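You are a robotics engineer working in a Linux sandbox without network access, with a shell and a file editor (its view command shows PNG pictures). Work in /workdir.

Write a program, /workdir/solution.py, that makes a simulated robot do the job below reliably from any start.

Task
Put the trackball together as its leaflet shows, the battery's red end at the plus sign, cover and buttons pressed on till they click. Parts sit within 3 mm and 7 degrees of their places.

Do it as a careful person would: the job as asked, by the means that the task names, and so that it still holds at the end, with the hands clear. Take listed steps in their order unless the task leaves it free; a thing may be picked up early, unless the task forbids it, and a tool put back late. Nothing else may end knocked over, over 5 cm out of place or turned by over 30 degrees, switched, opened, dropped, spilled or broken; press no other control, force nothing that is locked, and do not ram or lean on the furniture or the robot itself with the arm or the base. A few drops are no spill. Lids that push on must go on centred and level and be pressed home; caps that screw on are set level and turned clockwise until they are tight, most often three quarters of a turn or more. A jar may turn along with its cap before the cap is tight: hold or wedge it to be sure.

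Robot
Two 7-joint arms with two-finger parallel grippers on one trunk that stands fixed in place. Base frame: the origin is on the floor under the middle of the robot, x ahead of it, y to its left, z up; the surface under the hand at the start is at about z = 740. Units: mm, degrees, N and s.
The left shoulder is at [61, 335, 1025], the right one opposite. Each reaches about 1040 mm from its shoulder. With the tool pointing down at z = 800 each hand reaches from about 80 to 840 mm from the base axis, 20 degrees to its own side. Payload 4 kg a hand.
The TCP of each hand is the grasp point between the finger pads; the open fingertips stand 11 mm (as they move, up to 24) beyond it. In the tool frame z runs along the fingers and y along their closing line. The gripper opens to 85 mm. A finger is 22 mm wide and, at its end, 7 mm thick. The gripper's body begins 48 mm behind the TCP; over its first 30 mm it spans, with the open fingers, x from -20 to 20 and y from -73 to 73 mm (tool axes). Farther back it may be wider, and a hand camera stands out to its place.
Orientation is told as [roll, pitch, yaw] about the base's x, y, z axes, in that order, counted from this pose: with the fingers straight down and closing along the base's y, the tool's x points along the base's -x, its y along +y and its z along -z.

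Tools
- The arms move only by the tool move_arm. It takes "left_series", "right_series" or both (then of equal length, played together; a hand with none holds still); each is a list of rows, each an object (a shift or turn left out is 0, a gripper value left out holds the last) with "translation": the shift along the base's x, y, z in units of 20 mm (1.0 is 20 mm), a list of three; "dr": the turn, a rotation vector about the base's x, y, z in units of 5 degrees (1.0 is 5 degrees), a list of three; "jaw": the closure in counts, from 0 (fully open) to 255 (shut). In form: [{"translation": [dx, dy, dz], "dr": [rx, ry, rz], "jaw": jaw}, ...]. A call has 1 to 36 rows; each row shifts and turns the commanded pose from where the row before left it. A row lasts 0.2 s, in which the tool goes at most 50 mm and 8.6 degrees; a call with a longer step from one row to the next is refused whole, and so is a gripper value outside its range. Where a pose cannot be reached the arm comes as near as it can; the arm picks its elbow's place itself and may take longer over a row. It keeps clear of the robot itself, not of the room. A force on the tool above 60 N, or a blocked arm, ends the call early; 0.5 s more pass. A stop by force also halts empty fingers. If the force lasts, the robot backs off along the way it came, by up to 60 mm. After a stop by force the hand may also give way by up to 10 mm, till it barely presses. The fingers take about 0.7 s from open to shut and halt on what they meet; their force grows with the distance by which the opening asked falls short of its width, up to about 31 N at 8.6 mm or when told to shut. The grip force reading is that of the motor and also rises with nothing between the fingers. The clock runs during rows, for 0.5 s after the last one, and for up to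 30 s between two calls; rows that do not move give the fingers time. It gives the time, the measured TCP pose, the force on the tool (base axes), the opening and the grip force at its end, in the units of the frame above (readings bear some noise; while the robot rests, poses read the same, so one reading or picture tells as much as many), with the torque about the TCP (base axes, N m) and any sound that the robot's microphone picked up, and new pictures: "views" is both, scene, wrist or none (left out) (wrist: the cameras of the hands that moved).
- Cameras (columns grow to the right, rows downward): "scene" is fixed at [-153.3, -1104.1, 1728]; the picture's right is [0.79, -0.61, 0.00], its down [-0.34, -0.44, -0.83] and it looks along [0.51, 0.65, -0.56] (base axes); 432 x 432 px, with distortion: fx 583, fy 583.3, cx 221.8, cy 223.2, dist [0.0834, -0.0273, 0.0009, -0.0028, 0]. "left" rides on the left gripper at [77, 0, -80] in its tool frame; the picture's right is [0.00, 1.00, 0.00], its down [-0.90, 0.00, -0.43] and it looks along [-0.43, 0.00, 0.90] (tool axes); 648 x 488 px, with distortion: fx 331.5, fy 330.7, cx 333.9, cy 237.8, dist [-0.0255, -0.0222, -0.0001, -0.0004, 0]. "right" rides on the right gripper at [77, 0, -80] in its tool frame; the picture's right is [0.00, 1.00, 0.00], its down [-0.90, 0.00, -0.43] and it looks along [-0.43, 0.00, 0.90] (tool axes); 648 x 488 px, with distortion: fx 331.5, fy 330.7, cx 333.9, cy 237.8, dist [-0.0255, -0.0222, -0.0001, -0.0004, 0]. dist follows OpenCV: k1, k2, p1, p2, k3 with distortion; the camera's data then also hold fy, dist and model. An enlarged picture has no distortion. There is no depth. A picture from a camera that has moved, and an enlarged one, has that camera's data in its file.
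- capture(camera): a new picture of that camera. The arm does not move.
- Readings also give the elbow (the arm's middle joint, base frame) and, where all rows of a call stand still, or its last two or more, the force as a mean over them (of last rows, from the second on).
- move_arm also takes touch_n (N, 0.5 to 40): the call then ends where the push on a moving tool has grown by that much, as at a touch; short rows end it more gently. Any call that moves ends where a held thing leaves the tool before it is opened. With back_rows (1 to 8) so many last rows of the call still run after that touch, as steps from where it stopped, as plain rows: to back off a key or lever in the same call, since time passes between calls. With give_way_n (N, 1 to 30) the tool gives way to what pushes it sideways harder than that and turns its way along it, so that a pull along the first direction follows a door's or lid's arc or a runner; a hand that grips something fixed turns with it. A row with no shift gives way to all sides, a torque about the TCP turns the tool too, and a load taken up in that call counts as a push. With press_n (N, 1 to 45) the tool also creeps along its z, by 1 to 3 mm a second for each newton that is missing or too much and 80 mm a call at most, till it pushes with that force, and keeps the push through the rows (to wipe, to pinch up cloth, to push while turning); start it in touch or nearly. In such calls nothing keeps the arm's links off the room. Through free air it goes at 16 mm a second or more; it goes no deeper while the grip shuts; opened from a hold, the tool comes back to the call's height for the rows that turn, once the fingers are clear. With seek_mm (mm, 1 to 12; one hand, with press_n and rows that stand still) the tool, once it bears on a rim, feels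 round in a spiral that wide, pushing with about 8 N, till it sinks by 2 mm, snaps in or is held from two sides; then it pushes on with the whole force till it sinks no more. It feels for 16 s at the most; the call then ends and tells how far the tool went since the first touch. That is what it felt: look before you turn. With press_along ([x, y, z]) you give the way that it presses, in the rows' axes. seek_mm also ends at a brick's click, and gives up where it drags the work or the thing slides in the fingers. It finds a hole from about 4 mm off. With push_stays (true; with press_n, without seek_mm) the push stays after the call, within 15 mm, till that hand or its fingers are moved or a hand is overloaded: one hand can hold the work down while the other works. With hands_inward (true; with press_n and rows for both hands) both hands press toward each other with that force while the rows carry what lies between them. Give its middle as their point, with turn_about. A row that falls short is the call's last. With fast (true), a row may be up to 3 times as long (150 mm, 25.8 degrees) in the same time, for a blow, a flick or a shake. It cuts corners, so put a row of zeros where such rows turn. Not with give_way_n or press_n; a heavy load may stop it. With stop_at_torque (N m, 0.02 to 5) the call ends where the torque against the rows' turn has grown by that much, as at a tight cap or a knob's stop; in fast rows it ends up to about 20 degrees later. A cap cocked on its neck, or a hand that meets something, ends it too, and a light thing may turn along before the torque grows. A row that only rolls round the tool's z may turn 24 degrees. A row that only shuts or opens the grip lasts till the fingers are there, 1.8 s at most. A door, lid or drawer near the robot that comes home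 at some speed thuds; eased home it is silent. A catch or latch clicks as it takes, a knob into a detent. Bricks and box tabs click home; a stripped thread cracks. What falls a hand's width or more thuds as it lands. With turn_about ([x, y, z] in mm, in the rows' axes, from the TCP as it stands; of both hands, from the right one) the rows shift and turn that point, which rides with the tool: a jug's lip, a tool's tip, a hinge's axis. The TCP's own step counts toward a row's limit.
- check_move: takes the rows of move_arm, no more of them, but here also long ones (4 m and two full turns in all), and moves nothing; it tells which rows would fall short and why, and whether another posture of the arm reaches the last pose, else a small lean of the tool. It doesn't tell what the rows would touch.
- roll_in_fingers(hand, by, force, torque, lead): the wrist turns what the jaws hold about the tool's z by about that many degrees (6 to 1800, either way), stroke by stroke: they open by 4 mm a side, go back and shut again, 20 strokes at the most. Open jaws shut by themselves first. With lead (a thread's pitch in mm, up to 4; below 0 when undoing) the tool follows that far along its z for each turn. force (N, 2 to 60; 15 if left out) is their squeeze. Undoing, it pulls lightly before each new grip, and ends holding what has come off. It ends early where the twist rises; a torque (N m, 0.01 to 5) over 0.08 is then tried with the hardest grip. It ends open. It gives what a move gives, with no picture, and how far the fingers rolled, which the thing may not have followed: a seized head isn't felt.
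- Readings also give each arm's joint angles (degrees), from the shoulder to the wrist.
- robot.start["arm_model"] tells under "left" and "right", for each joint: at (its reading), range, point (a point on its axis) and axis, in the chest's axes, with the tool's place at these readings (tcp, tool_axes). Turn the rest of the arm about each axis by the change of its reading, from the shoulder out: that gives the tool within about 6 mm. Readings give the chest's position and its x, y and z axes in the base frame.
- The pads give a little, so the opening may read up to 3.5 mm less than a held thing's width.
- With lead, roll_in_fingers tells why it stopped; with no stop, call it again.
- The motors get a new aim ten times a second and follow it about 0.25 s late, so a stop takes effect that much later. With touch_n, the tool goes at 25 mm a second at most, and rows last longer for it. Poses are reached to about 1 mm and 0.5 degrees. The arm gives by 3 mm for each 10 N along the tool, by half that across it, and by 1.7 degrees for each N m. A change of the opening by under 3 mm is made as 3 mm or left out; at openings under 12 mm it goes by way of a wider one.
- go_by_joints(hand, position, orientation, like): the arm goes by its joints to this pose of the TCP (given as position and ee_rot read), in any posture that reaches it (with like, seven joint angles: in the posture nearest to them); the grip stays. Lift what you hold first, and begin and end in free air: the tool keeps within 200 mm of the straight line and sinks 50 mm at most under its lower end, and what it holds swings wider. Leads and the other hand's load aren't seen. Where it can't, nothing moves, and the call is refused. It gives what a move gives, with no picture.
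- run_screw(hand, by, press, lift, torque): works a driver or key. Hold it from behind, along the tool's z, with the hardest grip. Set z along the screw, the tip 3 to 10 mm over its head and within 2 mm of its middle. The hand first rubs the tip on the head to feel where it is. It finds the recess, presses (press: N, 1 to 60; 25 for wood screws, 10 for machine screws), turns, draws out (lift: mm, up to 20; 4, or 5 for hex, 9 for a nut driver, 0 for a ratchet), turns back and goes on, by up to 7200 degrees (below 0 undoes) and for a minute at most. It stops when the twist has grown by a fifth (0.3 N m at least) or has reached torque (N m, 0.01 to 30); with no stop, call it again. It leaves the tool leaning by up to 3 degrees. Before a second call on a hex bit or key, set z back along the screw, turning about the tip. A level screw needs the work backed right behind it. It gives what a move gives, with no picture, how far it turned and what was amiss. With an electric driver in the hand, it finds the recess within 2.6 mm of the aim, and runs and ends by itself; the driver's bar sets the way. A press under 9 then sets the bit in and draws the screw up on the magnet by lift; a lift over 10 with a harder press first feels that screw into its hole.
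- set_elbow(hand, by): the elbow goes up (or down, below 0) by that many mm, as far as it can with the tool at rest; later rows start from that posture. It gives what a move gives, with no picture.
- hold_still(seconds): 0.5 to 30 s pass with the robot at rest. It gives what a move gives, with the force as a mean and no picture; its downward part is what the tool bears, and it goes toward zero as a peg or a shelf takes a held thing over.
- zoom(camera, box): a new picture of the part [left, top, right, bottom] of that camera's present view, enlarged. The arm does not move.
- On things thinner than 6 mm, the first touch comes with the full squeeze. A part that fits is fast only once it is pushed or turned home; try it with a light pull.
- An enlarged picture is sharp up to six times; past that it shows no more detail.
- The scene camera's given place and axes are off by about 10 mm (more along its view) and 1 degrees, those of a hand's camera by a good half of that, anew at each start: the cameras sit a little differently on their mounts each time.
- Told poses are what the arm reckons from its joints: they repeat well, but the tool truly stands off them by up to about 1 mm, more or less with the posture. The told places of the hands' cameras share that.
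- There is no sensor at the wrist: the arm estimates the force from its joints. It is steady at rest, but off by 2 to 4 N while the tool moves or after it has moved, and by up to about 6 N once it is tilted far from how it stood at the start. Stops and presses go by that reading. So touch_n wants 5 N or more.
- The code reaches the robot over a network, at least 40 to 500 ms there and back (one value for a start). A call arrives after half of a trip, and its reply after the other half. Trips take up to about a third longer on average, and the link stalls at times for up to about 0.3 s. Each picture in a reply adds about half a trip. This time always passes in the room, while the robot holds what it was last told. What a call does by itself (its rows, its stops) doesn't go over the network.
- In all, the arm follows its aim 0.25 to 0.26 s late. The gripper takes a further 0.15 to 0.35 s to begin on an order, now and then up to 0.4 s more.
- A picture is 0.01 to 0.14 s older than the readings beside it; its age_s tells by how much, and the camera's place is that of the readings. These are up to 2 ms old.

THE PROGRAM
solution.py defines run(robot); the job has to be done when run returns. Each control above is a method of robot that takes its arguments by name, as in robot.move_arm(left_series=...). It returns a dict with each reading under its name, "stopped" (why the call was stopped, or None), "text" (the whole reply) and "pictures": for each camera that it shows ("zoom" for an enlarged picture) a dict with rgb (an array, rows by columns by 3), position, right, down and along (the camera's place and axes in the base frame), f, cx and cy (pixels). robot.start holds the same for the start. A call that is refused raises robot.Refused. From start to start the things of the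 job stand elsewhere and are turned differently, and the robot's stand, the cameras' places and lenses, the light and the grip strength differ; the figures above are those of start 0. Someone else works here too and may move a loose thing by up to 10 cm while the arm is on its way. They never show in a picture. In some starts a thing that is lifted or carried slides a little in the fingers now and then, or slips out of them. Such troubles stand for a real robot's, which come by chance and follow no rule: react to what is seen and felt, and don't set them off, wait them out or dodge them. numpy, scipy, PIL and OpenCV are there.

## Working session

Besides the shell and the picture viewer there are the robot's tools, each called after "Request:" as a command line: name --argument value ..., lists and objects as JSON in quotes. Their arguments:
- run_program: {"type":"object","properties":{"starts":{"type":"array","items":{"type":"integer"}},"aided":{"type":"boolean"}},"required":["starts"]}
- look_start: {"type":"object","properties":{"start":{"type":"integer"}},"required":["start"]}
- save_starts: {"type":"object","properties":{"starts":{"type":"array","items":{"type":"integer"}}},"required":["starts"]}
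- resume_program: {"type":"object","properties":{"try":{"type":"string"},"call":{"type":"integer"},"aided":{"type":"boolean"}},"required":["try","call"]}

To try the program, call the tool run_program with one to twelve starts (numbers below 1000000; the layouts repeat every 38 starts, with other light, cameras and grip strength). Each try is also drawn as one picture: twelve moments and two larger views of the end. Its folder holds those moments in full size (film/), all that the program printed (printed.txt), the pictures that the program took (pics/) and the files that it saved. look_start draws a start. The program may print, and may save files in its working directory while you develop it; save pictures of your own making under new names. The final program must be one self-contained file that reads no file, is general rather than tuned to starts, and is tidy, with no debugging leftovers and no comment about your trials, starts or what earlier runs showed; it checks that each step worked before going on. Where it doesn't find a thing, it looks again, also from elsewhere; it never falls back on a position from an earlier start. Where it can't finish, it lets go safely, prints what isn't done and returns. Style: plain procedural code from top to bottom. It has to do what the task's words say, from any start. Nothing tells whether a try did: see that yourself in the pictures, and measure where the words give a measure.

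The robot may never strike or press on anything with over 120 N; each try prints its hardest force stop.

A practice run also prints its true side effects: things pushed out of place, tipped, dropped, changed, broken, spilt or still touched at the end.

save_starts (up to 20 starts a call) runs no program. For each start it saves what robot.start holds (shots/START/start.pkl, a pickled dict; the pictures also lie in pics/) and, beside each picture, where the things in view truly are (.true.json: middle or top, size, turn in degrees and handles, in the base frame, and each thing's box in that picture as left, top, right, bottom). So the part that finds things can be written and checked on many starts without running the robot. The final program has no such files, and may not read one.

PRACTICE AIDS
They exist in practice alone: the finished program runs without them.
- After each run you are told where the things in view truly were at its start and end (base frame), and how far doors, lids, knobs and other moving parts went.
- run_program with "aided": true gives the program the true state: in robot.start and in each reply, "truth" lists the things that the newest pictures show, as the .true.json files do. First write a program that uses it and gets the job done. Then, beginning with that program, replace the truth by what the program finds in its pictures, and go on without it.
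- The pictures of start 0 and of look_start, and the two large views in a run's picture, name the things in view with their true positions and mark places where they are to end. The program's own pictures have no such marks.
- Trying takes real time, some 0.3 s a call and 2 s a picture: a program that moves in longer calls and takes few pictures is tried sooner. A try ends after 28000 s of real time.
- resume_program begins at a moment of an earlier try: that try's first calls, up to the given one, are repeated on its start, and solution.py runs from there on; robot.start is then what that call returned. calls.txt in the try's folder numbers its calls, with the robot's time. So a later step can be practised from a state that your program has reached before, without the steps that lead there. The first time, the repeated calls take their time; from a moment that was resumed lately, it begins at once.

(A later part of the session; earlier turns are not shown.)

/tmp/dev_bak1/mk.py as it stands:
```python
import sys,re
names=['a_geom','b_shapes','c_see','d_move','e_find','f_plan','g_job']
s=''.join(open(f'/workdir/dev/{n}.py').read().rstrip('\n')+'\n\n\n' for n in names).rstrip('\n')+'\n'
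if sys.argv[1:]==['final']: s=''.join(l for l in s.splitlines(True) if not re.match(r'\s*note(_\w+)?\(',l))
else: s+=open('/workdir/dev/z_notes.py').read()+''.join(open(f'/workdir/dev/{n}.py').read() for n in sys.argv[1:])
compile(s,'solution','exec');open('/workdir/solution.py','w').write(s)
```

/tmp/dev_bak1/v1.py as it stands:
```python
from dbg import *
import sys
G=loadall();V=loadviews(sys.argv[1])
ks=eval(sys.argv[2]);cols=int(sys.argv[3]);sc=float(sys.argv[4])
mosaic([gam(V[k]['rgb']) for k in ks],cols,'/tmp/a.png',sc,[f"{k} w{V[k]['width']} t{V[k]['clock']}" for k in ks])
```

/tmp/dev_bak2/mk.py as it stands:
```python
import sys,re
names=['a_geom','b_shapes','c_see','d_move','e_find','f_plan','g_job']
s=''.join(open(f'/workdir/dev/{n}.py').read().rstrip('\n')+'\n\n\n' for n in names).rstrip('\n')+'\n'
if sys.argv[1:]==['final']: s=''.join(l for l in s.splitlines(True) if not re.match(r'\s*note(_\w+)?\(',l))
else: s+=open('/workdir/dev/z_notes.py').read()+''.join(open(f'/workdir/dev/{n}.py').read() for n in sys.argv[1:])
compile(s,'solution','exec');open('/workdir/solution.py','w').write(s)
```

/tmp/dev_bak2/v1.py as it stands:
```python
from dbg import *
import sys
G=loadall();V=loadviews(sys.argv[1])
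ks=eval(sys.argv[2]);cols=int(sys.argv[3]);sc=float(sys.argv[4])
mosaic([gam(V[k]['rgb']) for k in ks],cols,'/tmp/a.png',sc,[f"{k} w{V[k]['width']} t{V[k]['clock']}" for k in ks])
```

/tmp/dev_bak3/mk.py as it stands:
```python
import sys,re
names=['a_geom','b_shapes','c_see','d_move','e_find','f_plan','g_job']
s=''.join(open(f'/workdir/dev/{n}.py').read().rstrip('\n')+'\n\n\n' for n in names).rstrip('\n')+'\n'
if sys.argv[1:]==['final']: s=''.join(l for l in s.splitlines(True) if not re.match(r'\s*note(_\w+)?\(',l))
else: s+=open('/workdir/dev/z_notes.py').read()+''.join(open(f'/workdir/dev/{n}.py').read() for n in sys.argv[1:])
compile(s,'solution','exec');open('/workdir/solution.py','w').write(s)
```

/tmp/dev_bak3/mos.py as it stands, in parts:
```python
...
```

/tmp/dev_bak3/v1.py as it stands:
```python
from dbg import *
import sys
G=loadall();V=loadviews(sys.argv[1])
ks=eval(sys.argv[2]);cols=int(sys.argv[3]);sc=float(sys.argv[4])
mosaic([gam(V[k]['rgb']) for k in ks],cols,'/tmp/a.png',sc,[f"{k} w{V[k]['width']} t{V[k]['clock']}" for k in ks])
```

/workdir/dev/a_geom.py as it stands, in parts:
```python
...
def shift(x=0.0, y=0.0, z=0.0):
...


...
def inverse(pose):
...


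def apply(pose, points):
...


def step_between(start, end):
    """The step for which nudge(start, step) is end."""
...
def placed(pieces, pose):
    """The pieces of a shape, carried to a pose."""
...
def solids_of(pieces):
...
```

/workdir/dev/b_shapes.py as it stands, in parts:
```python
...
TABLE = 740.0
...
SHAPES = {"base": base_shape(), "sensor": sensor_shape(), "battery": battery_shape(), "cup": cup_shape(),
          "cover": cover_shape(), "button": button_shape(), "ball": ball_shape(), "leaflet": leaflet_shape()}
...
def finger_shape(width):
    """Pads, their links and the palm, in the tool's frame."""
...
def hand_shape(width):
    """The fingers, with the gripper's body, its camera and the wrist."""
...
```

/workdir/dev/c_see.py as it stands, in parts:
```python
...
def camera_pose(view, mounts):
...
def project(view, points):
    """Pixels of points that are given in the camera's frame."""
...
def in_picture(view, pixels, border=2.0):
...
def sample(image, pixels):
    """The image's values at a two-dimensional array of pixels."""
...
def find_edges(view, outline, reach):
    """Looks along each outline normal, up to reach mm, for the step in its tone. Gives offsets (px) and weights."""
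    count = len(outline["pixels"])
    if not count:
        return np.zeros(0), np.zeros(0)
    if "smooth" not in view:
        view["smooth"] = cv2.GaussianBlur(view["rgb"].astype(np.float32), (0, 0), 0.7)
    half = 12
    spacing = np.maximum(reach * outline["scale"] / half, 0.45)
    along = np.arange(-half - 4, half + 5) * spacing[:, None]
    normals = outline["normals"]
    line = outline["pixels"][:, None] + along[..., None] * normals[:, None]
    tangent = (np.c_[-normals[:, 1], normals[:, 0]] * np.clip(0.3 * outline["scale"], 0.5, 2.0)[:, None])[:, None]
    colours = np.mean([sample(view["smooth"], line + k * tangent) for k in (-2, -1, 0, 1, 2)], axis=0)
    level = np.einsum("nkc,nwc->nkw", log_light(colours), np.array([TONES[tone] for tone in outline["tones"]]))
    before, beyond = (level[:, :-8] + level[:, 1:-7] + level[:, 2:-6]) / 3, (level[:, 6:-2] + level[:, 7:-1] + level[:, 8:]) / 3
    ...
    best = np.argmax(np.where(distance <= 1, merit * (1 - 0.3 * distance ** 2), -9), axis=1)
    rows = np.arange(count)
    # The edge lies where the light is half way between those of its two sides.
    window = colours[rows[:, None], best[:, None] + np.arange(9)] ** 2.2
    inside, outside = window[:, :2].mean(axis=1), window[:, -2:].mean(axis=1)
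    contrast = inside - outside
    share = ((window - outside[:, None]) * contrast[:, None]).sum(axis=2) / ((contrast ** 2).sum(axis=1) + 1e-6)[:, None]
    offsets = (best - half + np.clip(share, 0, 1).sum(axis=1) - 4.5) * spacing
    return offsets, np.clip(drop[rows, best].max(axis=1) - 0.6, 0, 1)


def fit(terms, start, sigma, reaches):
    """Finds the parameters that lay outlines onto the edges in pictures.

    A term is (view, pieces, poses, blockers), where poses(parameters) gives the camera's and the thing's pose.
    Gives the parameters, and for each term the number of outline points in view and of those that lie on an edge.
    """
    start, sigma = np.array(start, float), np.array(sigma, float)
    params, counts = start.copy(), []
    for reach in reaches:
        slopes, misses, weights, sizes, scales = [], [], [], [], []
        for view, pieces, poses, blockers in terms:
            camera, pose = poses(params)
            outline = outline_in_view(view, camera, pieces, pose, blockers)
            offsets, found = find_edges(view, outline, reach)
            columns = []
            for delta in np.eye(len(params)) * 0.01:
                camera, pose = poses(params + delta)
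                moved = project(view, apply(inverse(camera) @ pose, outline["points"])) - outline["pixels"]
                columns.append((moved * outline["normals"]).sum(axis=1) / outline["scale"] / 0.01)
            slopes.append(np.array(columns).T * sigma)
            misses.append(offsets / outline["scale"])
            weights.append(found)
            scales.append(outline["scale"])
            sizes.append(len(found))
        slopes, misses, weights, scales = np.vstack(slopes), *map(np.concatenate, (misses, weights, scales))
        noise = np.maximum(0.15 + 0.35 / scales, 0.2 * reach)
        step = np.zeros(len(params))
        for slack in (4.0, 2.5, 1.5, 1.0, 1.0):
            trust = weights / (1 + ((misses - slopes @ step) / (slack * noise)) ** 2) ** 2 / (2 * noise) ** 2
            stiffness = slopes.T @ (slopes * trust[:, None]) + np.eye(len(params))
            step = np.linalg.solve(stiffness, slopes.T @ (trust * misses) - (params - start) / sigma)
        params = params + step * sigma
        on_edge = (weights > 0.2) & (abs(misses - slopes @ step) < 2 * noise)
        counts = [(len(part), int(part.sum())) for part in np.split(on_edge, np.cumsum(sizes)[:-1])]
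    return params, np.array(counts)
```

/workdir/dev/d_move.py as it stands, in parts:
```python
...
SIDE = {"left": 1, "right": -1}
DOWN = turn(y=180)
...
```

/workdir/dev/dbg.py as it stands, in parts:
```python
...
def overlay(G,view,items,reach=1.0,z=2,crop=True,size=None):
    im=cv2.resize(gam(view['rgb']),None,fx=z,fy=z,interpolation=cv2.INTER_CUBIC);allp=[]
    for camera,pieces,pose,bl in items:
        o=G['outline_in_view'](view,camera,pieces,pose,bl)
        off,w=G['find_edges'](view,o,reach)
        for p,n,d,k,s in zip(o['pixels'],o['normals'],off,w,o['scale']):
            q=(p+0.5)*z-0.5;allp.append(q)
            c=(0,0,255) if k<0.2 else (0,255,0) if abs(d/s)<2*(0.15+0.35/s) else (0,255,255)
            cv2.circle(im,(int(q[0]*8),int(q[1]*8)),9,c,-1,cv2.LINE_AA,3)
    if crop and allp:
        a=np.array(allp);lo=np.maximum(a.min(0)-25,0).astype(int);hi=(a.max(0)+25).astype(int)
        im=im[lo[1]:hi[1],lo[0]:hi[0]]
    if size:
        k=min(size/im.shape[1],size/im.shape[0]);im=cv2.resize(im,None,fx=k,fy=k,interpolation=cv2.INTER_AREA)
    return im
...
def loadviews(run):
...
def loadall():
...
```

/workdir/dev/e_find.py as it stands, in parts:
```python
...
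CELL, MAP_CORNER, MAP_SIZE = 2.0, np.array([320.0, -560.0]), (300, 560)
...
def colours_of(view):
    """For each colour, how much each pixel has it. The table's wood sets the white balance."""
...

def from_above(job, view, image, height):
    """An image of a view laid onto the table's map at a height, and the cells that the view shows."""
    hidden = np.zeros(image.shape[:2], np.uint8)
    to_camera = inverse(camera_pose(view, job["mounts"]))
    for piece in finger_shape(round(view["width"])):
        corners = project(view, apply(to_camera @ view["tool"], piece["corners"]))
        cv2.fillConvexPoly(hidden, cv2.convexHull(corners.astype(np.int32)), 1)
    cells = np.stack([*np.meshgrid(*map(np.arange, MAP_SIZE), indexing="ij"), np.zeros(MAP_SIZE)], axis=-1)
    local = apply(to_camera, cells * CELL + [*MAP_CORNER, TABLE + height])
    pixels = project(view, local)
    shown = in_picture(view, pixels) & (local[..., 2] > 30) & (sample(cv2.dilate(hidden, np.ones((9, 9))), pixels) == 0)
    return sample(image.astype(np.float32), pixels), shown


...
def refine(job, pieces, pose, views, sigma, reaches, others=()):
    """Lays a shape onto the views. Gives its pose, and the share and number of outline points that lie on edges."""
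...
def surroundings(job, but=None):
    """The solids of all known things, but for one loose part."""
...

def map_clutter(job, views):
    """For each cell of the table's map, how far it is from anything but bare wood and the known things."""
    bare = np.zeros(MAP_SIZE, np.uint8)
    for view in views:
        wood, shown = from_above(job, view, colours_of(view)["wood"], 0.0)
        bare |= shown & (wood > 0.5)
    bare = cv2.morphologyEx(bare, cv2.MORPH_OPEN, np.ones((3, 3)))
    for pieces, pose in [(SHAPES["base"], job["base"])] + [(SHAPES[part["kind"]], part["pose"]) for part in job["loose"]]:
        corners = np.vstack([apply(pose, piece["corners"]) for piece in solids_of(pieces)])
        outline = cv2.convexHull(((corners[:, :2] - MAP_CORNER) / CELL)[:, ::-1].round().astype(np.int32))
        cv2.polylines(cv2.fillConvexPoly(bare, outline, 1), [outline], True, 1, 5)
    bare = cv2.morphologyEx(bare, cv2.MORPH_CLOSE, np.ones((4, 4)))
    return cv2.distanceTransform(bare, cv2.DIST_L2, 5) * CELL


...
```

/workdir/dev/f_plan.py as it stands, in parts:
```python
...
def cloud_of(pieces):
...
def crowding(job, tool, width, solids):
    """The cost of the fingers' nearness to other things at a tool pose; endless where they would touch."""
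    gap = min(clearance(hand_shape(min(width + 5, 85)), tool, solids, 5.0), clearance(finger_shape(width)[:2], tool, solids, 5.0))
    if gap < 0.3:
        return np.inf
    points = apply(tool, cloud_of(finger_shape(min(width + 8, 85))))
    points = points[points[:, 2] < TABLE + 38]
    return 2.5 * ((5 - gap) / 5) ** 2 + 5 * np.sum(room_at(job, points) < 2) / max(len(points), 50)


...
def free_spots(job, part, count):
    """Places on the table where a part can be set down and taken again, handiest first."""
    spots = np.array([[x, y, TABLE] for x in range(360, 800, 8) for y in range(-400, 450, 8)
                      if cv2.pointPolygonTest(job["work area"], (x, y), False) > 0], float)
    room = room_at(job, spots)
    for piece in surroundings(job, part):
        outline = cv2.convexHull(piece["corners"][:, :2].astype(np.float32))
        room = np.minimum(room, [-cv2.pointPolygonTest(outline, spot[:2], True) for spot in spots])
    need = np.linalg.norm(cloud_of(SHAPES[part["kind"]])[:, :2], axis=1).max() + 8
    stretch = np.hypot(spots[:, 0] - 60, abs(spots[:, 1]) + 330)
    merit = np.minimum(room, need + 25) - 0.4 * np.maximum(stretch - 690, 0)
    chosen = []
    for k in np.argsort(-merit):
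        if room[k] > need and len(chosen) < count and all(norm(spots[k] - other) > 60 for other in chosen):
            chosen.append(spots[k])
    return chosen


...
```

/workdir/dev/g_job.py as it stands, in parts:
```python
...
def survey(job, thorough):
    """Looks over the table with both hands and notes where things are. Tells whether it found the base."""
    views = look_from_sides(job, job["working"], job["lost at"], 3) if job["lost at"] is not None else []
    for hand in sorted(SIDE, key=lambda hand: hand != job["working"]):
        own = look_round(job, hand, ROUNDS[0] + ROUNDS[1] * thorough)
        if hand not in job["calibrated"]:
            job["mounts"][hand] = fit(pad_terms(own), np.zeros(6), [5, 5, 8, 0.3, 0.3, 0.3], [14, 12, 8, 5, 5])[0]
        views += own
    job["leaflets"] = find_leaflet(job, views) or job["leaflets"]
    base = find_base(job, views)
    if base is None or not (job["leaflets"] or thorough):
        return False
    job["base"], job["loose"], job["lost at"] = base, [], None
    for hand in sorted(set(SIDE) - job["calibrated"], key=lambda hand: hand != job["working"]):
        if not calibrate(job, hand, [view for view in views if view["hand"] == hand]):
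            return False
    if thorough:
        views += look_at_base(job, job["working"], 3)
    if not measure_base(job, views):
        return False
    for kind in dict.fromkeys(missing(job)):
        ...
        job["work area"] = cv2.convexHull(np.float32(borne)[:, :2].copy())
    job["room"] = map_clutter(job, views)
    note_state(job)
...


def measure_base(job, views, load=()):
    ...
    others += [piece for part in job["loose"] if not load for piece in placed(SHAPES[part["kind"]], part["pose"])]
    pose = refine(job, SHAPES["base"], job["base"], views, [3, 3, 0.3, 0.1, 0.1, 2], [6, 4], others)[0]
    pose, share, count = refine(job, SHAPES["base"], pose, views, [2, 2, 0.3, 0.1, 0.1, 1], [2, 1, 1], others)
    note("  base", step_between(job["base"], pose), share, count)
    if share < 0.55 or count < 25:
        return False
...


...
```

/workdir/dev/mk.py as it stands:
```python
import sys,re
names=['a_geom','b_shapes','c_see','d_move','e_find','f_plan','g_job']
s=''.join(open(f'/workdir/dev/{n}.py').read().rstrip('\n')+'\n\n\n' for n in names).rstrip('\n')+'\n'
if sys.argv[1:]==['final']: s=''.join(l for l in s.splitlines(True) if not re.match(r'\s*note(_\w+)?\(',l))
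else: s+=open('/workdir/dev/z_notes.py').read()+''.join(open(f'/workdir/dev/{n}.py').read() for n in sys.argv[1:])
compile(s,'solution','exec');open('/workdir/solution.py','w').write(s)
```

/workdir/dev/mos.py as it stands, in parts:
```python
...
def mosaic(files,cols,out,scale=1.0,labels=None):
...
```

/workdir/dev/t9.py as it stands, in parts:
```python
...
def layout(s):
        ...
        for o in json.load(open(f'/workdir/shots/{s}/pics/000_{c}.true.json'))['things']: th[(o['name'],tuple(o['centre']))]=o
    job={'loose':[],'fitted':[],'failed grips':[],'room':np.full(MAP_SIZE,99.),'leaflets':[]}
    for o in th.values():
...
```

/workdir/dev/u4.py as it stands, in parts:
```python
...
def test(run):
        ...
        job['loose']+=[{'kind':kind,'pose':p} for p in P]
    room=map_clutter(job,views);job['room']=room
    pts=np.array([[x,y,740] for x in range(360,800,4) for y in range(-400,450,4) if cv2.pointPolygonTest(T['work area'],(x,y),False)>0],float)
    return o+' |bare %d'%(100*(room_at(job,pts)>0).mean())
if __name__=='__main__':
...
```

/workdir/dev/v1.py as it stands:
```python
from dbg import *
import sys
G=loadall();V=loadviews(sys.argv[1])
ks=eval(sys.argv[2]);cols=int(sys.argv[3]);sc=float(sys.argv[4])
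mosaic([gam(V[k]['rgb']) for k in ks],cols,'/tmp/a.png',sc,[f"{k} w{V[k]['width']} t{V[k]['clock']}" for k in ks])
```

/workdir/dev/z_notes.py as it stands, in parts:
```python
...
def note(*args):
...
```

```bash
cd /workdir/dev && awk '$1>299 && $1<1200' ../runs/025_start48/notes.txt | grep -E "down|closed|stopped|PLAN|MISS|lowered" | cut -c1-250 | head -24;  python3 v1.py 025_start48 "[71,72,73,82,83]" 3 0.8; cp /tmp/a.png /tmp/b.png; python3 v1.py 025_start49 "[38,39,40,41,42,44]" 3 0.8; python3 -c "
import cv2,numpy as np
cv2.imwrite('/tmp/a.png',np.vstack([cv2.imread('/tmp/b.png'),cv2.imread('/tmp/a.png')]))"
```

```text
 304.0 v72     [move_arm] ["stopped in row 3 (right hand): the force on the tool changed by as much as was asked; the commanded pose now lies on the row's line, as far along as the tool got"]
 304.0 v72   down [-0.27 -0.04  5.68 -0.34 -0.17 -0.29]
 336.9 v81 PLAN button right 52 [-118.68   56.      0.  ] [ 88.27 -34.     0.  ] [ 5.95 -0.   31.06] 15.91 None
 359.0 v83   down [ 1.02  0.8   4.33 -1.22  0.11 -0.23]
 393.2 v92 PLAN button right 52 [ 61.52 -42.    -0.  ] [-91.75  48.     0.  ] [-5.89 -0.   26.5 ] 18.44 None
 419.6 v94   down [-0.02 -0.39  4.11 -1.22  0.23  0.02]
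 451.2 v103 PLAN button right 52 [-118.73   56.      0.  ] [ 88.25 -34.     0.  ] [ 5.95 -0.   31.06] 18.91 None
 471.8 v105   down [ 0.76  0.54  3.95 -1.36  0.15  0.1 ]
 505.5 v114 PLAN button right 52 [-118.66   56.      0.  ] [ 88.26 -34.    -0.  ] [ 5.95 -0.   31.06] 21.90 None
 526.2 v116   down [ 0.15  0.37  3.33 -1.08  0.48 -0.02]
 559.3 v125 PLAN button right 52 [-118.6   56.     0. ] [ 88.25 -34.     0.  ] [ 5.95 -0.   31.06] 24.89 None
 580.8 v127   down [ 0.06  1.12  3.62 -0.88  0.24  0.07]
 614.7 v136 PLAN button right 52 [ 61.26 -42.    -0.  ] [-91.7  48.    0. ] [-5.89 -0.   26.5 ] 27.47 None
 641.5 v138   down [ 1.16 -0.61  3.42 -1.12  0.63 -0.47]
 674.1 v147 PLAN button right 52 [-118.6   56.     0. ] [ 88.12 -34.     0.  ] [ 5.95 -0.   31.06] 27.93 None
 697.1 v149   down [ 1.37  1.1   3.03 -0.77  0.29 -0.27]
 731.9 v158 PLAN button right 52 [-118.61   56.      0.  ] [ 88.16 -34.     0.  ] [ 5.95 -0.   31.06] 30.89 None
 754.3 v160   down [ 1.02  1.22  3.21 -0.83 -0.01  0.18]
 788.2 v169 PLAN button right 52 [-118.73   56.      0.  ] [ 88.26 -34.     0.  ] [ 5.95 -0.   31.06] 33.92 None
 809.0 v171   down [ 0.54 -0.09  3.31 -0.79  0.06 -0.22]
 842.4 v180 PLAN button right 52 [ 61.21 -42.    -0.  ] [-91.76  48.     0.  ] [-5.89 -0.   26.5 ] 36.44 None
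 868.1 v182   down [ 0.98  0.19  3.1  -1.36  0.53 -0.22]
 899.2 v191 PLAN button right 52 [-118.75   56.      0.  ] [ 88.09 -34.     0.  ] [ 5.95 -0.   31.06] 36.94 None
 920.4 v193   down [ 0.63  0.93  2.93 -0.7   0.23 -0.11]
```

View /tmp/a.png

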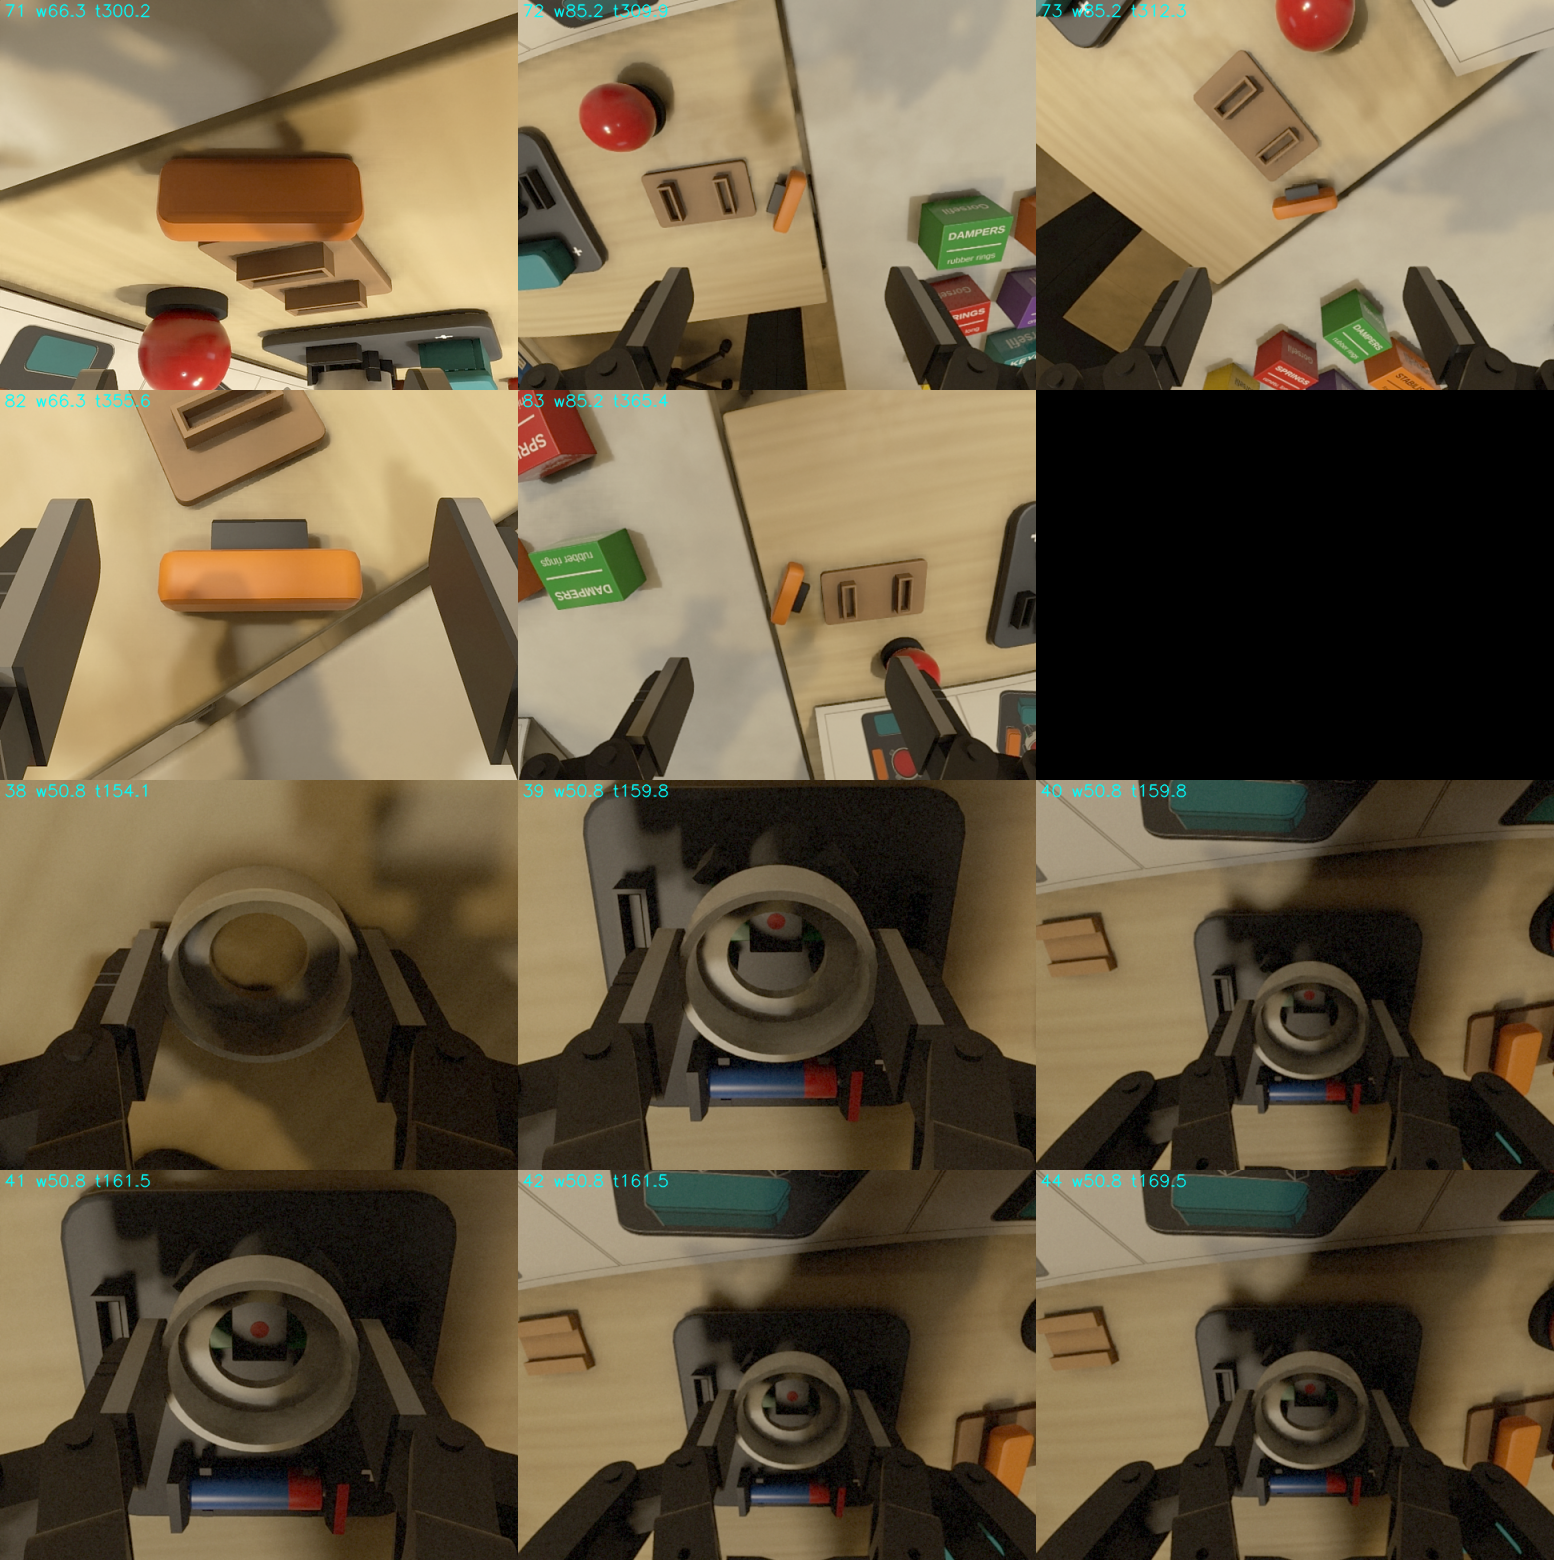

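```bash
cd /workdir/dev && awk '$0~/ 35[0-9]\.[0-9]| 30[0-5]\.[0-9]/' ../runs/025_start48/calls.txt | cut -c1-200 | head -20; head -3 ../runs/025_start48/calls.txt | cut -c1-200; cat > u1.py <<'EOF'
from dbg import *
G=loadall();globals().update({k:v for k,v in G.items() if k[0]!='_'})
V=loadviews('025_start49')
ims=[]
for k in [40,42]:
    v=V[k];cam=camera_pose(v,v['mounts']);base=V[39]['base']
    held=shift(0,0,0)
    bl=placed(finger_shape(51),v['tool'])+placed(SHAPES['cup'],v['tool']@shift(0,0,33.8)@DOWN)
    im=overlay(G,v,[(cam,SHAPES['base'],base,bl)],2.0,3,True,760);ims.append(np.clip(im*1.6,0,255).astype('uint8'))
    print(v['rgb'][258:280,330:334].mean(1).round())
mosaic(ims,2,'/tmp/a.png',1.0)
EOF
python3 u1.py | head -24
```

```text
192 300.2 s move_arm
193 300.4 s zoom
194 302.2 s move_arm
195 304.0 s move_arm
196 305.0 s move_arm
217 353.9 s move_arm
218 354.0 s zoom
219 355.6 s move_arm
220 355.7 s zoom
221 357.6 s move_arm
222 359.0 s move_arm
1 3.2 s go_by_joints
2 5.7 s go_by_joints
3 8.5 s move_arm
[[14.  8.  2.]
 [15.  9.  3.]
 [14.  8.  3.]
 [14.  8.  2.]
 [18. 12.  5.]
 [31. 26. 18.]
 [36. 30. 21.]
 [37. 31. 21.]
 [34. 28. 20.]
 [33. 26. 18.]
 [32. 26. 18.]
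 [31. 26. 18.]
 [28. 23. 16.]
 [24. 19. 12.]
 [22. 18. 11.]
 [22. 18. 10.]
 [20. 16.  9.]
 [15. 12.  7.]
 [10.  8.  4.]
 [ 9.  7.  4.]
 [ 6.  4.  2.]
 [ 4.  2.  1.]]
[[10.  6.  3.]
 [10.  7.  2.]
```

View /tmp/a.png

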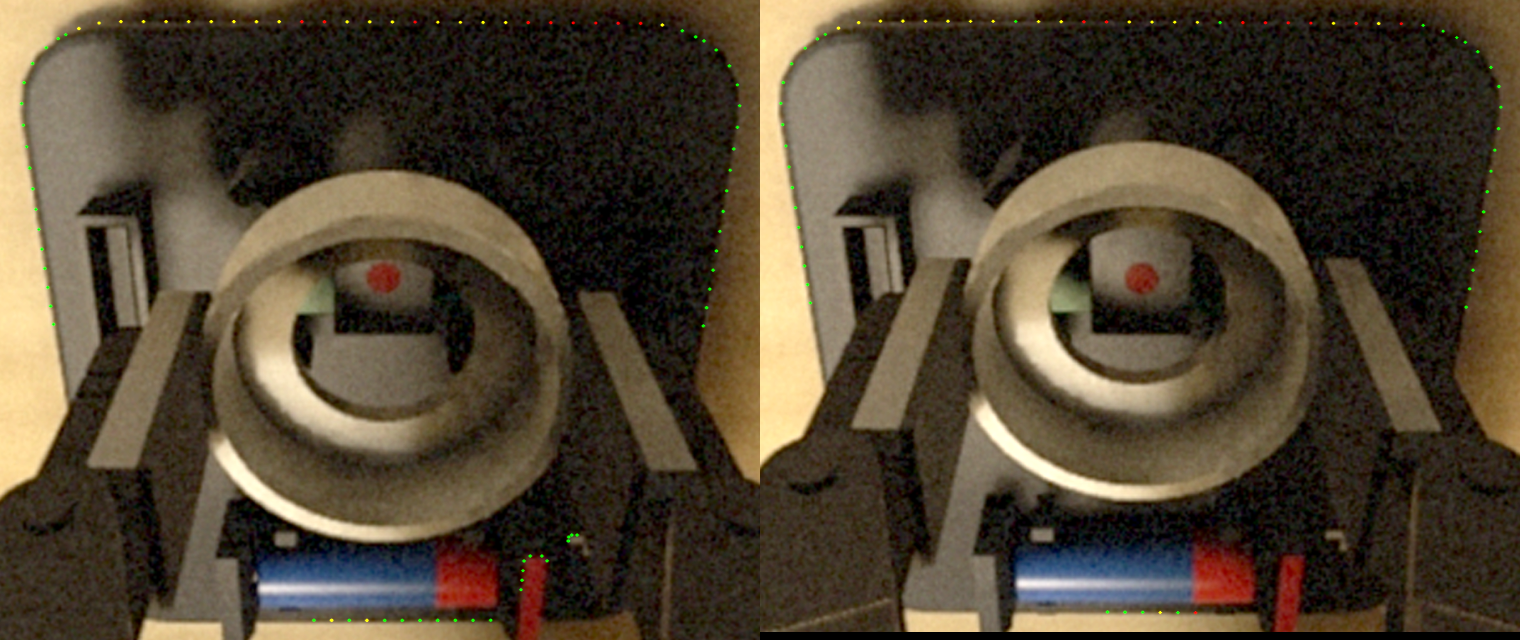

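```bash
cd /workdir/dev && cat > x_probe.py <<'EOF'
def run(robot):
    job=dict(robot=robot,readings=dict(robot.start),clicks=0,offsets={h:np.zeros(6) for h in SIDE})
    print(robot.start['text'])
    r=robot.hold_still(seconds=1.0);print(r['right_position'],r['right_ft_force'],r['right_wrist_torque'])
    robot.capture(camera='right')
    robot.zoom(camera='scene',box=[170,130,330,290])
    for k in range(3):
        r=robot.move_arm(right_series=[{'translation':[0,0,0.15]},{},{}]);print(r['right_position'],r['right_ee_rot'],r['right_ft_force'],r['right_wrist_torque'])
EOF
python3 mk.py x_probe
```

```text
(no output)
```

Request:
resume_program --try "025_start48" --call 222

```text
start 48: the program ran to its end; ended at 365 s after 6 calls; force stops 0; side effects: none; picture: runs/030_start48/film.png
truly, at the start (base frame, mm): trackball base middle [630.0, 94.0, 754.0], turned -92.0 degrees; sensor board middle [508.0, 123.0, 745.0], turned 138.0 degrees; blue battery middle [632.0, 205.0, 747.0], turned 119.0 degrees; bearing cup middle [517.0, 216.0, 748.0], turned -17.0 degrees; trackball ball middle [689.0, -53.0, 766.0], turned -73.0 degrees; palm cover middle [514.0, -163.0, 752.0], turned -125.0 degrees; click button middle [567.0, -49.0, 750.0], turned 39.0 degrees; click button middle [601.0, -143.0, 750.0], turned 20.0 degrees; wax tin middle [551.0, 355.0, 758.0], turned -90.0 degrees; oil bottle middle [551.0, 428.0, 778.0], turned -90.0 degrees; polish bottle middle [551.0, 495.0, 793.0], turned -90.0 degrees; green damper box middle [546.0, -285.0, 758.0], turned -93.0 degrees; button holder middle [616.0, -77.0, 747.0], turned -93.0 degrees; red spring box middle [451.0, -285.0, 758.0], turned -85.0 degrees; ball stand middle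 [689.0, -53.0, 744.0], turned -73.0 degrees; yellow switch box middle [356.0, -285.0, 758.0], turned -98.0 degrees
truly, at the end (base frame, mm): trackball base middle [630.0, 94.0, 754.0], turned -92.0 degrees; sensor board middle [657.0, 94.0, 755.0], turned -92.0 degrees; blue battery middle [588.0, 96.0, 757.0], turned -92.0 degrees; bearing cup middle [656.0, 94.0, 769.0], turned 42.0 degrees; trackball ball middle [689.0, -53.0, 766.0], turned -73.0 degrees; palm cover middle [587.0, 96.0, 763.0], turned 88.0 degrees; click button middle [654.0, 141.0, 763.0], turned 89.0 degrees; click button middle [601.0, -143.0, 750.0], turned 20.0 degrees; button holder middle [616.0, -77.0, 747.0], turned -93.0 degrees; green damper box middle [545.0, -287.0, 758.0], turned -93.0 degrees; ball stand middle [689.0, -53.0, 744.0], turned -73.0 degrees; red spring box middle [451.0, -285.0, 758.0], turned -85.0 degrees; orange stabiliser box middle [536.0, -395.0, 758.0], turned -87.0 degrees; yellow switch box middle [356.0, -285.0, 758.0], turned -98.0 degrees; purple cable box middle [441.0, -395.0, 758.0], turned -96.0 degrees; polish bottle middle [551.0, 495.0, 793.0], turned -90.0 degrees
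truly, parts that move: brown carton left bottom flap turns from 90 (shut) to 0 (open) degrees: 0 at the start, 0 to 0 on the way, 0 at the end; brown carton left wall turns from 90 (shut) to 0 (open) degrees: 2 at the start, 2 to 2 on the way, 2 at the end; brown carton front bottom flap turns from 90 (shut) to 0 (open) degrees: 0 at the start, 0 to 0 on the way, 0 at the end
clock: 359.0
left_position: [381.3, 469.0, 1049.6]
left_ee_rot: [-0.1, 0.1, 54.6]
left_ft_force: [0.3, -0.3, -0.1]
left_wrist_torque: [0.33, -0.1, 0.13]
left_grip_width: 84.9
left_grip_force: 0.0
left_joint angles: [0.0, 6.3, 26.8, 99.8, -3.0, 74.6, 152.8]
left_elbow: [109.0, 336.1, 1443.0]
right_position: [593.4, -158.2, 766.0]
right_ee_rot: [0.8, 54.9, -118.2]
right_ft_force: [-0.8, -1.6, 8.2]
right_wrist_torque: [-0.64, 0.2, -0.16]
right_grip_width: 66.3
right_grip_force: 0.0
right_joint angles: [-17.5, 58.9, -15.0, 111.5, -102.2, 39.7, 171.6]
right_elbow: [400.9, -444.0, 1243.9]
right joints allow a turn about the tool's z of: [360.0, 0.0]
chest position: [-0.1, 0.0, 1025.1]
chest axes: [[1.0, 0.0, 0.0001], [0.0, 1.0, -0.0001], [-0.0001, 0.0001, 1.0]]
[593.4, -158.1, 765.8] [-0.7, -1.5, 7.6] [-0.57, 0.2, -0.12]
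[593.2, -158.4, 767.0] [0.4, 55.3, -118.4] [-0.8, -2.5, 4.2] [-0.21, -0.02, -0.05]
[592.8, -159.9, 767.9] [0.0, 55.8, -118.9] [-0.7, -3.6, 1.1] [0.19, -0.11, 0.01]
[592.9, -159.8, 770.8] [0.0, 55.9, -118.9] [-0.4, -3.4, -0.5] [0.15, -0.07, -0.05]
```

```bash
cd /workdir/dev && python3 - <<'EOF'
def sub(p,a,b,n=1):
    s=open(p).read();assert s.count(a)>=1,(p,a);assert n!=1 or s.count(a)==1,(p,a,s.count(a));open(p,'w').write(s.replace(a,b))
# dark points do not count against a fit
sub('c_see.py','''    """Looks along each outline normal, up to reach mm, for the step in its tone. Gives offsets (px) and weights."""
    count = len(outline["pixels"])
    if not count:
        return np.zeros(0), np.zeros(0)''','''    """Looks along each outline normal, up to reach mm, for the step in its tone.

    Gives offsets (px), weights, and whether there is light enough to see an edge.
    """
    count = len(outline["pixels"])
    if not count:
        return np.zeros(0), np.zeros(0), np.zeros(0, bool)''')
sub('c_see.py','''    return offsets, np.clip(drop[rows, best].max(axis=1) - 0.6, 0, 1)''','''    return offsets, np.clip(drop[rows, best].max(axis=1) - 0.6, 0, 1), colours[:, half:-half].max(axis=(1, 2)) > 25''')
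sub('c_see.py','''        slopes, misses, weights, sizes, scales = [], [], [], [], []''','''        slopes, misses, weights, lights, scales = [], [], [], [], []''')
sub('c_see.py','''            offsets, found = find_edges(view, outline, reach)''','''            offsets, found, lit = find_edges(view, outline, reach)''')
sub('c_see.py','''            sizes.append(len(found))''','''            lights.append(lit)''')
sub('c_see.py','''        counts = [(len(part), int(part.sum())) for part in np.split(on_edge, np.cumsum(sizes)[:-1])]''','''        parts = np.split(on_edge, np.cumsum([len(lit) for lit in lights])[:-1])
        counts = [(int((part | lit).sum()), int(part.sum())) for part, lit in zip(parts, lights)]''')
sub('dbg.py',"off,w=G['find_edges'](view,o,reach)","off,w,_=G['find_edges'](view,o,reach)")
sub('g_job.py','''    pose = refine(job, SHAPES["base"], job["base"], views, [3, 3, 0.3, 0.1, 0.1, 2], [6, 4], others)[0]
    pose, share, count = refine(job, SHAPES["base"], pose, views, [2, 2, 0.3, 0.1, 0.1, 1], [2, 1, 1], others)
    note("  base", step_between(job["base"], pose), share, count)
''','''    unmoved = refine(job, SHAPES["base"], job["base"], views, [0.7, 0.7, 0.3, 0.1, 0.1, 0.5], [1.5, 1, 1], others)
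    rough = refine(job, SHAPES["base"], job["base"], views, [3, 3, 0.3, 0.1, 0.1, 2], [6, 4], others)[0]
    moved = refine(job, SHAPES["base"], rough, views, [2, 2, 0.3, 0.1, 0.1, 1], [2, 1, 1], others)
    pose, share, count = moved if moved[1] > unmoved[1] + 0.1 else unmoved
    note("  base", step_between(job["base"], pose), share, count, "other", step_between(job["base"], moved[0])[:2], moved[1], unmoved[1])
''')
# clutter
sub('e_find.py','''def from_above(job, view, image, height):
    """An image of a view laid onto the table's map at a height, and the cells that the view shows."""
    hidden = np.zeros(image.shape[:2], np.uint8)
    to_camera = inverse(camera_pose(view, job["mounts"]))
    for piece in finger_shape(round(view["width"])):
        corners = project(view, apply(to_camera @ view["tool"], piece["corners"]))
        cv2.fillConvexPoly(hidden, cv2.convexHull(corners.astype(np.int32)), 1)
    cells = np.stack([*np.meshgrid(*map(np.arange, MAP_SIZE), indexing="ij"), np.zeros(MAP_SIZE)], axis=-1)
    local = apply(to_camera, cells * CELL + [*MAP_CORNER, TABLE + height])
    pixels = project(view, local)
    shown = in_picture(view, pixels) & (local[..., 2] > 30) & (sample(cv2.dilate(hidden, np.ones((9, 9))), pixels) == 0)
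''','''def covered_by(job, view, solids):
    """The pixels of a view that the solids cover, and a few around them."""
    mask = np.zeros(view["rgb"].shape[:2], np.uint8)
    to_camera = inverse(camera_pose(view, job["mounts"]))
    for piece in solids:
        cv2.fillConvexPoly(mask, cv2.convexHull(project(view, apply(to_camera, piece["corners"])).astype(np.int32)), 1)
    return cv2.dilate(mask, np.ones((9, 9)))


def from_above(job, view, image, height):
    """An image of a view laid onto the table's map at a height, and the cells that the view shows."""
    hidden = covered_by(job, view, placed(finger_shape(round(view["width"])), view["tool"]))
    cells = np.stack([*np.meshgrid(*map(np.arange, MAP_SIZE), indexing="ij"), np.zeros(MAP_SIZE)], axis=-1)
    local = apply(inverse(camera_pose(view, job["mounts"])), cells * CELL + [*MAP_CORNER, TABLE + height])
    pixels = project(view, local)
    shown = in_picture(view, pixels) & (local[..., 2] > 30) & (sample(hidden, pixels) == 0)
''')
s=open('e_find.py').read();s=s[:s.index('def map_clutter')]+'''def seen_through(job, views, masks, height):
    """The cells of the table's map at a height that some view shows within its mask."""
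    free = np.zeros(MAP_SIZE, np.uint8)
    for view, mask in zip(views, masks):
        values, shown = from_above(job, view, mask, height)
        free |= shown & (values > 0.5)
    return cv2.morphologyEx(free, cv2.MORPH_OPEN, np.ones((3, 3)))


def map_clutter(job, views):
    """For each cell of the table's map, how far it is from any unknown thing: on the table, and 30 mm above it."""
    low = seen_through(job, views, [colours_of(view)["wood"] for view in views], 0.0)
    for pieces, pose in [(SHAPES["base"], job["base"])] + [(SHAPES[part["kind"]], part["pose"]) for part in job["loose"]]:
        corners = np.vstack([apply(pose, piece["corners"]) for piece in solids_of(pieces)])
        outline = cv2.convexHull(((corners[:, :2] - MAP_CORNER) / CELL)[:, ::-1].round().astype(np.int32))
        cv2.polylines(cv2.fillConvexPoly(low, outline, 1), [outline], True, 1, 5)
    known = surroundings(dict(job, leaflets=[]))
    masks = [colours_of(view)["wood"] + colours_of(view)["pale"] + covered_by(job, view, known) for view in views]
    return [cv2.distanceTransform(cv2.morphologyEx(free, cv2.MORPH_CLOSE, np.ones((4, 4))), cv2.DIST_L2, 5) * CELL
            for free in (low, seen_through(job, views, masks, 30.0))]


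def room_at(room, points):
    cells = np.clip(((points[:, :2] - MAP_CORNER) / CELL).round().astype(int), 0, np.array(MAP_SIZE) - 1)
    return room[cells[:, 0], cells[:, 1]]
''';open('e_find.py','w').write(s)
sub('g_job.py','job["room"] = map_clutter(job, views)','job["room"], job["headroom"] = map_clutter(job, views)')
sub('f_plan.py','''    points = apply(tool, cloud_of(finger_shape(min(width + 8, 85))))
    points = points[points[:, 2] < TABLE + 38]
    return 2.5 * ((5 - gap) / 5) ** 2 + 5 * np.sum(room_at(job, points) < 2) / max(len(points), 50)
''','''    fingers = apply(tool, cloud_of(finger_shape(min(width + 8, 85))))
    fingers = fingers[fingers[:, 2] < TABLE + 38]
    body = apply(tool, cloud_of(hand_shape(width)[4:]))
    body = body[body[:, 2] < TABLE + 45]
    return (2.5 * ((5 - gap) / 5) ** 2 + 5 * np.sum(room_at(job["room"], fingers) < 2) / max(len(fingers), 50)
            + 4 * min(np.sum(room_at(job["headroom"], body) < 7), 3))
''')
sub('f_plan.py','room = room_at(job, spots)','room = room_at(job["room"], spots)')
sub('u4.py',"room=map_clutter(job,views);job['room']=room","room,head=map_clutter(job,views);cv2.imwrite(f'/tmp/room_{run}.png',np.dstack([(room>0)*255,(head>0)*160,(head>0)*160]).astype('uint8')[::-1,::-1])")
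sub('u4.py',"room_at(job,pts)","room_at(room,pts)")
sub('t9.py',"'room':np.full(MAP_SIZE,99.),","'room':np.full(MAP_SIZE,99.),'headroom':np.full(MAP_SIZE,99.),")
EOF
export OMP_NUM_THREADS=1; python3 u4.py 025_start41 025_start48 025_start49 025_start52 025_start53 025_start50; python3 mos.py /tmp/a.png 3 1.0 /tmp/room_025_start{41,48,49,52,53,50}.png
```

```text
025_start41 leaf [2. 8.] base 1.2 sh 0.90 |sen 1.3 88/0 |bat 0.9 92,43/0 |cup 1.0 78/0 |cov 0.5 92/43 |but 0.4,0.4 85,87,44/48 |bal 1.0 82/45 |bare 99
025_start48 leaf [ 29. -41.] base 0.8 sh 0.94 |sen 0.2 92/0 |bat 0.6 94,95,40/51 |cup 0.3 78/0 |cov 1.2 99/74 |but 0.8,0.8 /94 |bal 1.3 87/47 |bare 93
025_start49 leaf [14. -5.] base 0.7 sh 0.94 |sen 0.4 91/0 |bat 0.7 89,89/50 |cup 1.1 73/0 |cov 0.9 97/66 |but 0.3,0.4 87,93/54 |bal 0.7 85/0 |bare 98
025_start52 leaf [-3.  2.] base 0.9 sh 0.88 |sen 0.6 91/0 |bat 0.7 90,91,45/0 |cup 0.7 71/0 |cov 0.6 91/64 |but 0.5,0.9 71,79/65 |bal 1.4 66,65/49 |bare 98
025_start53 leaf [ 30. -65.] base 0.6 sh 0.88 |sen 0.3 78/0 |bat 0.6 73,73,71/49 |cup 0.3 59,60/0 |cov 0.6 96/67 |but 1.0,1.0 90,73,57/45 |bal 0.4 85/40 |bare 96
025_start50 leaf [ 27. -17.] base 0.8 sh 0.92 |sen 0.7 89/0 |bat 0.8 90,48/42 |cup 1.2 70/0 |cov 1.0 97/47 |but 1.3,0.6 95,87,73/59 |bal 0.5 85/0 |bare 98
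```

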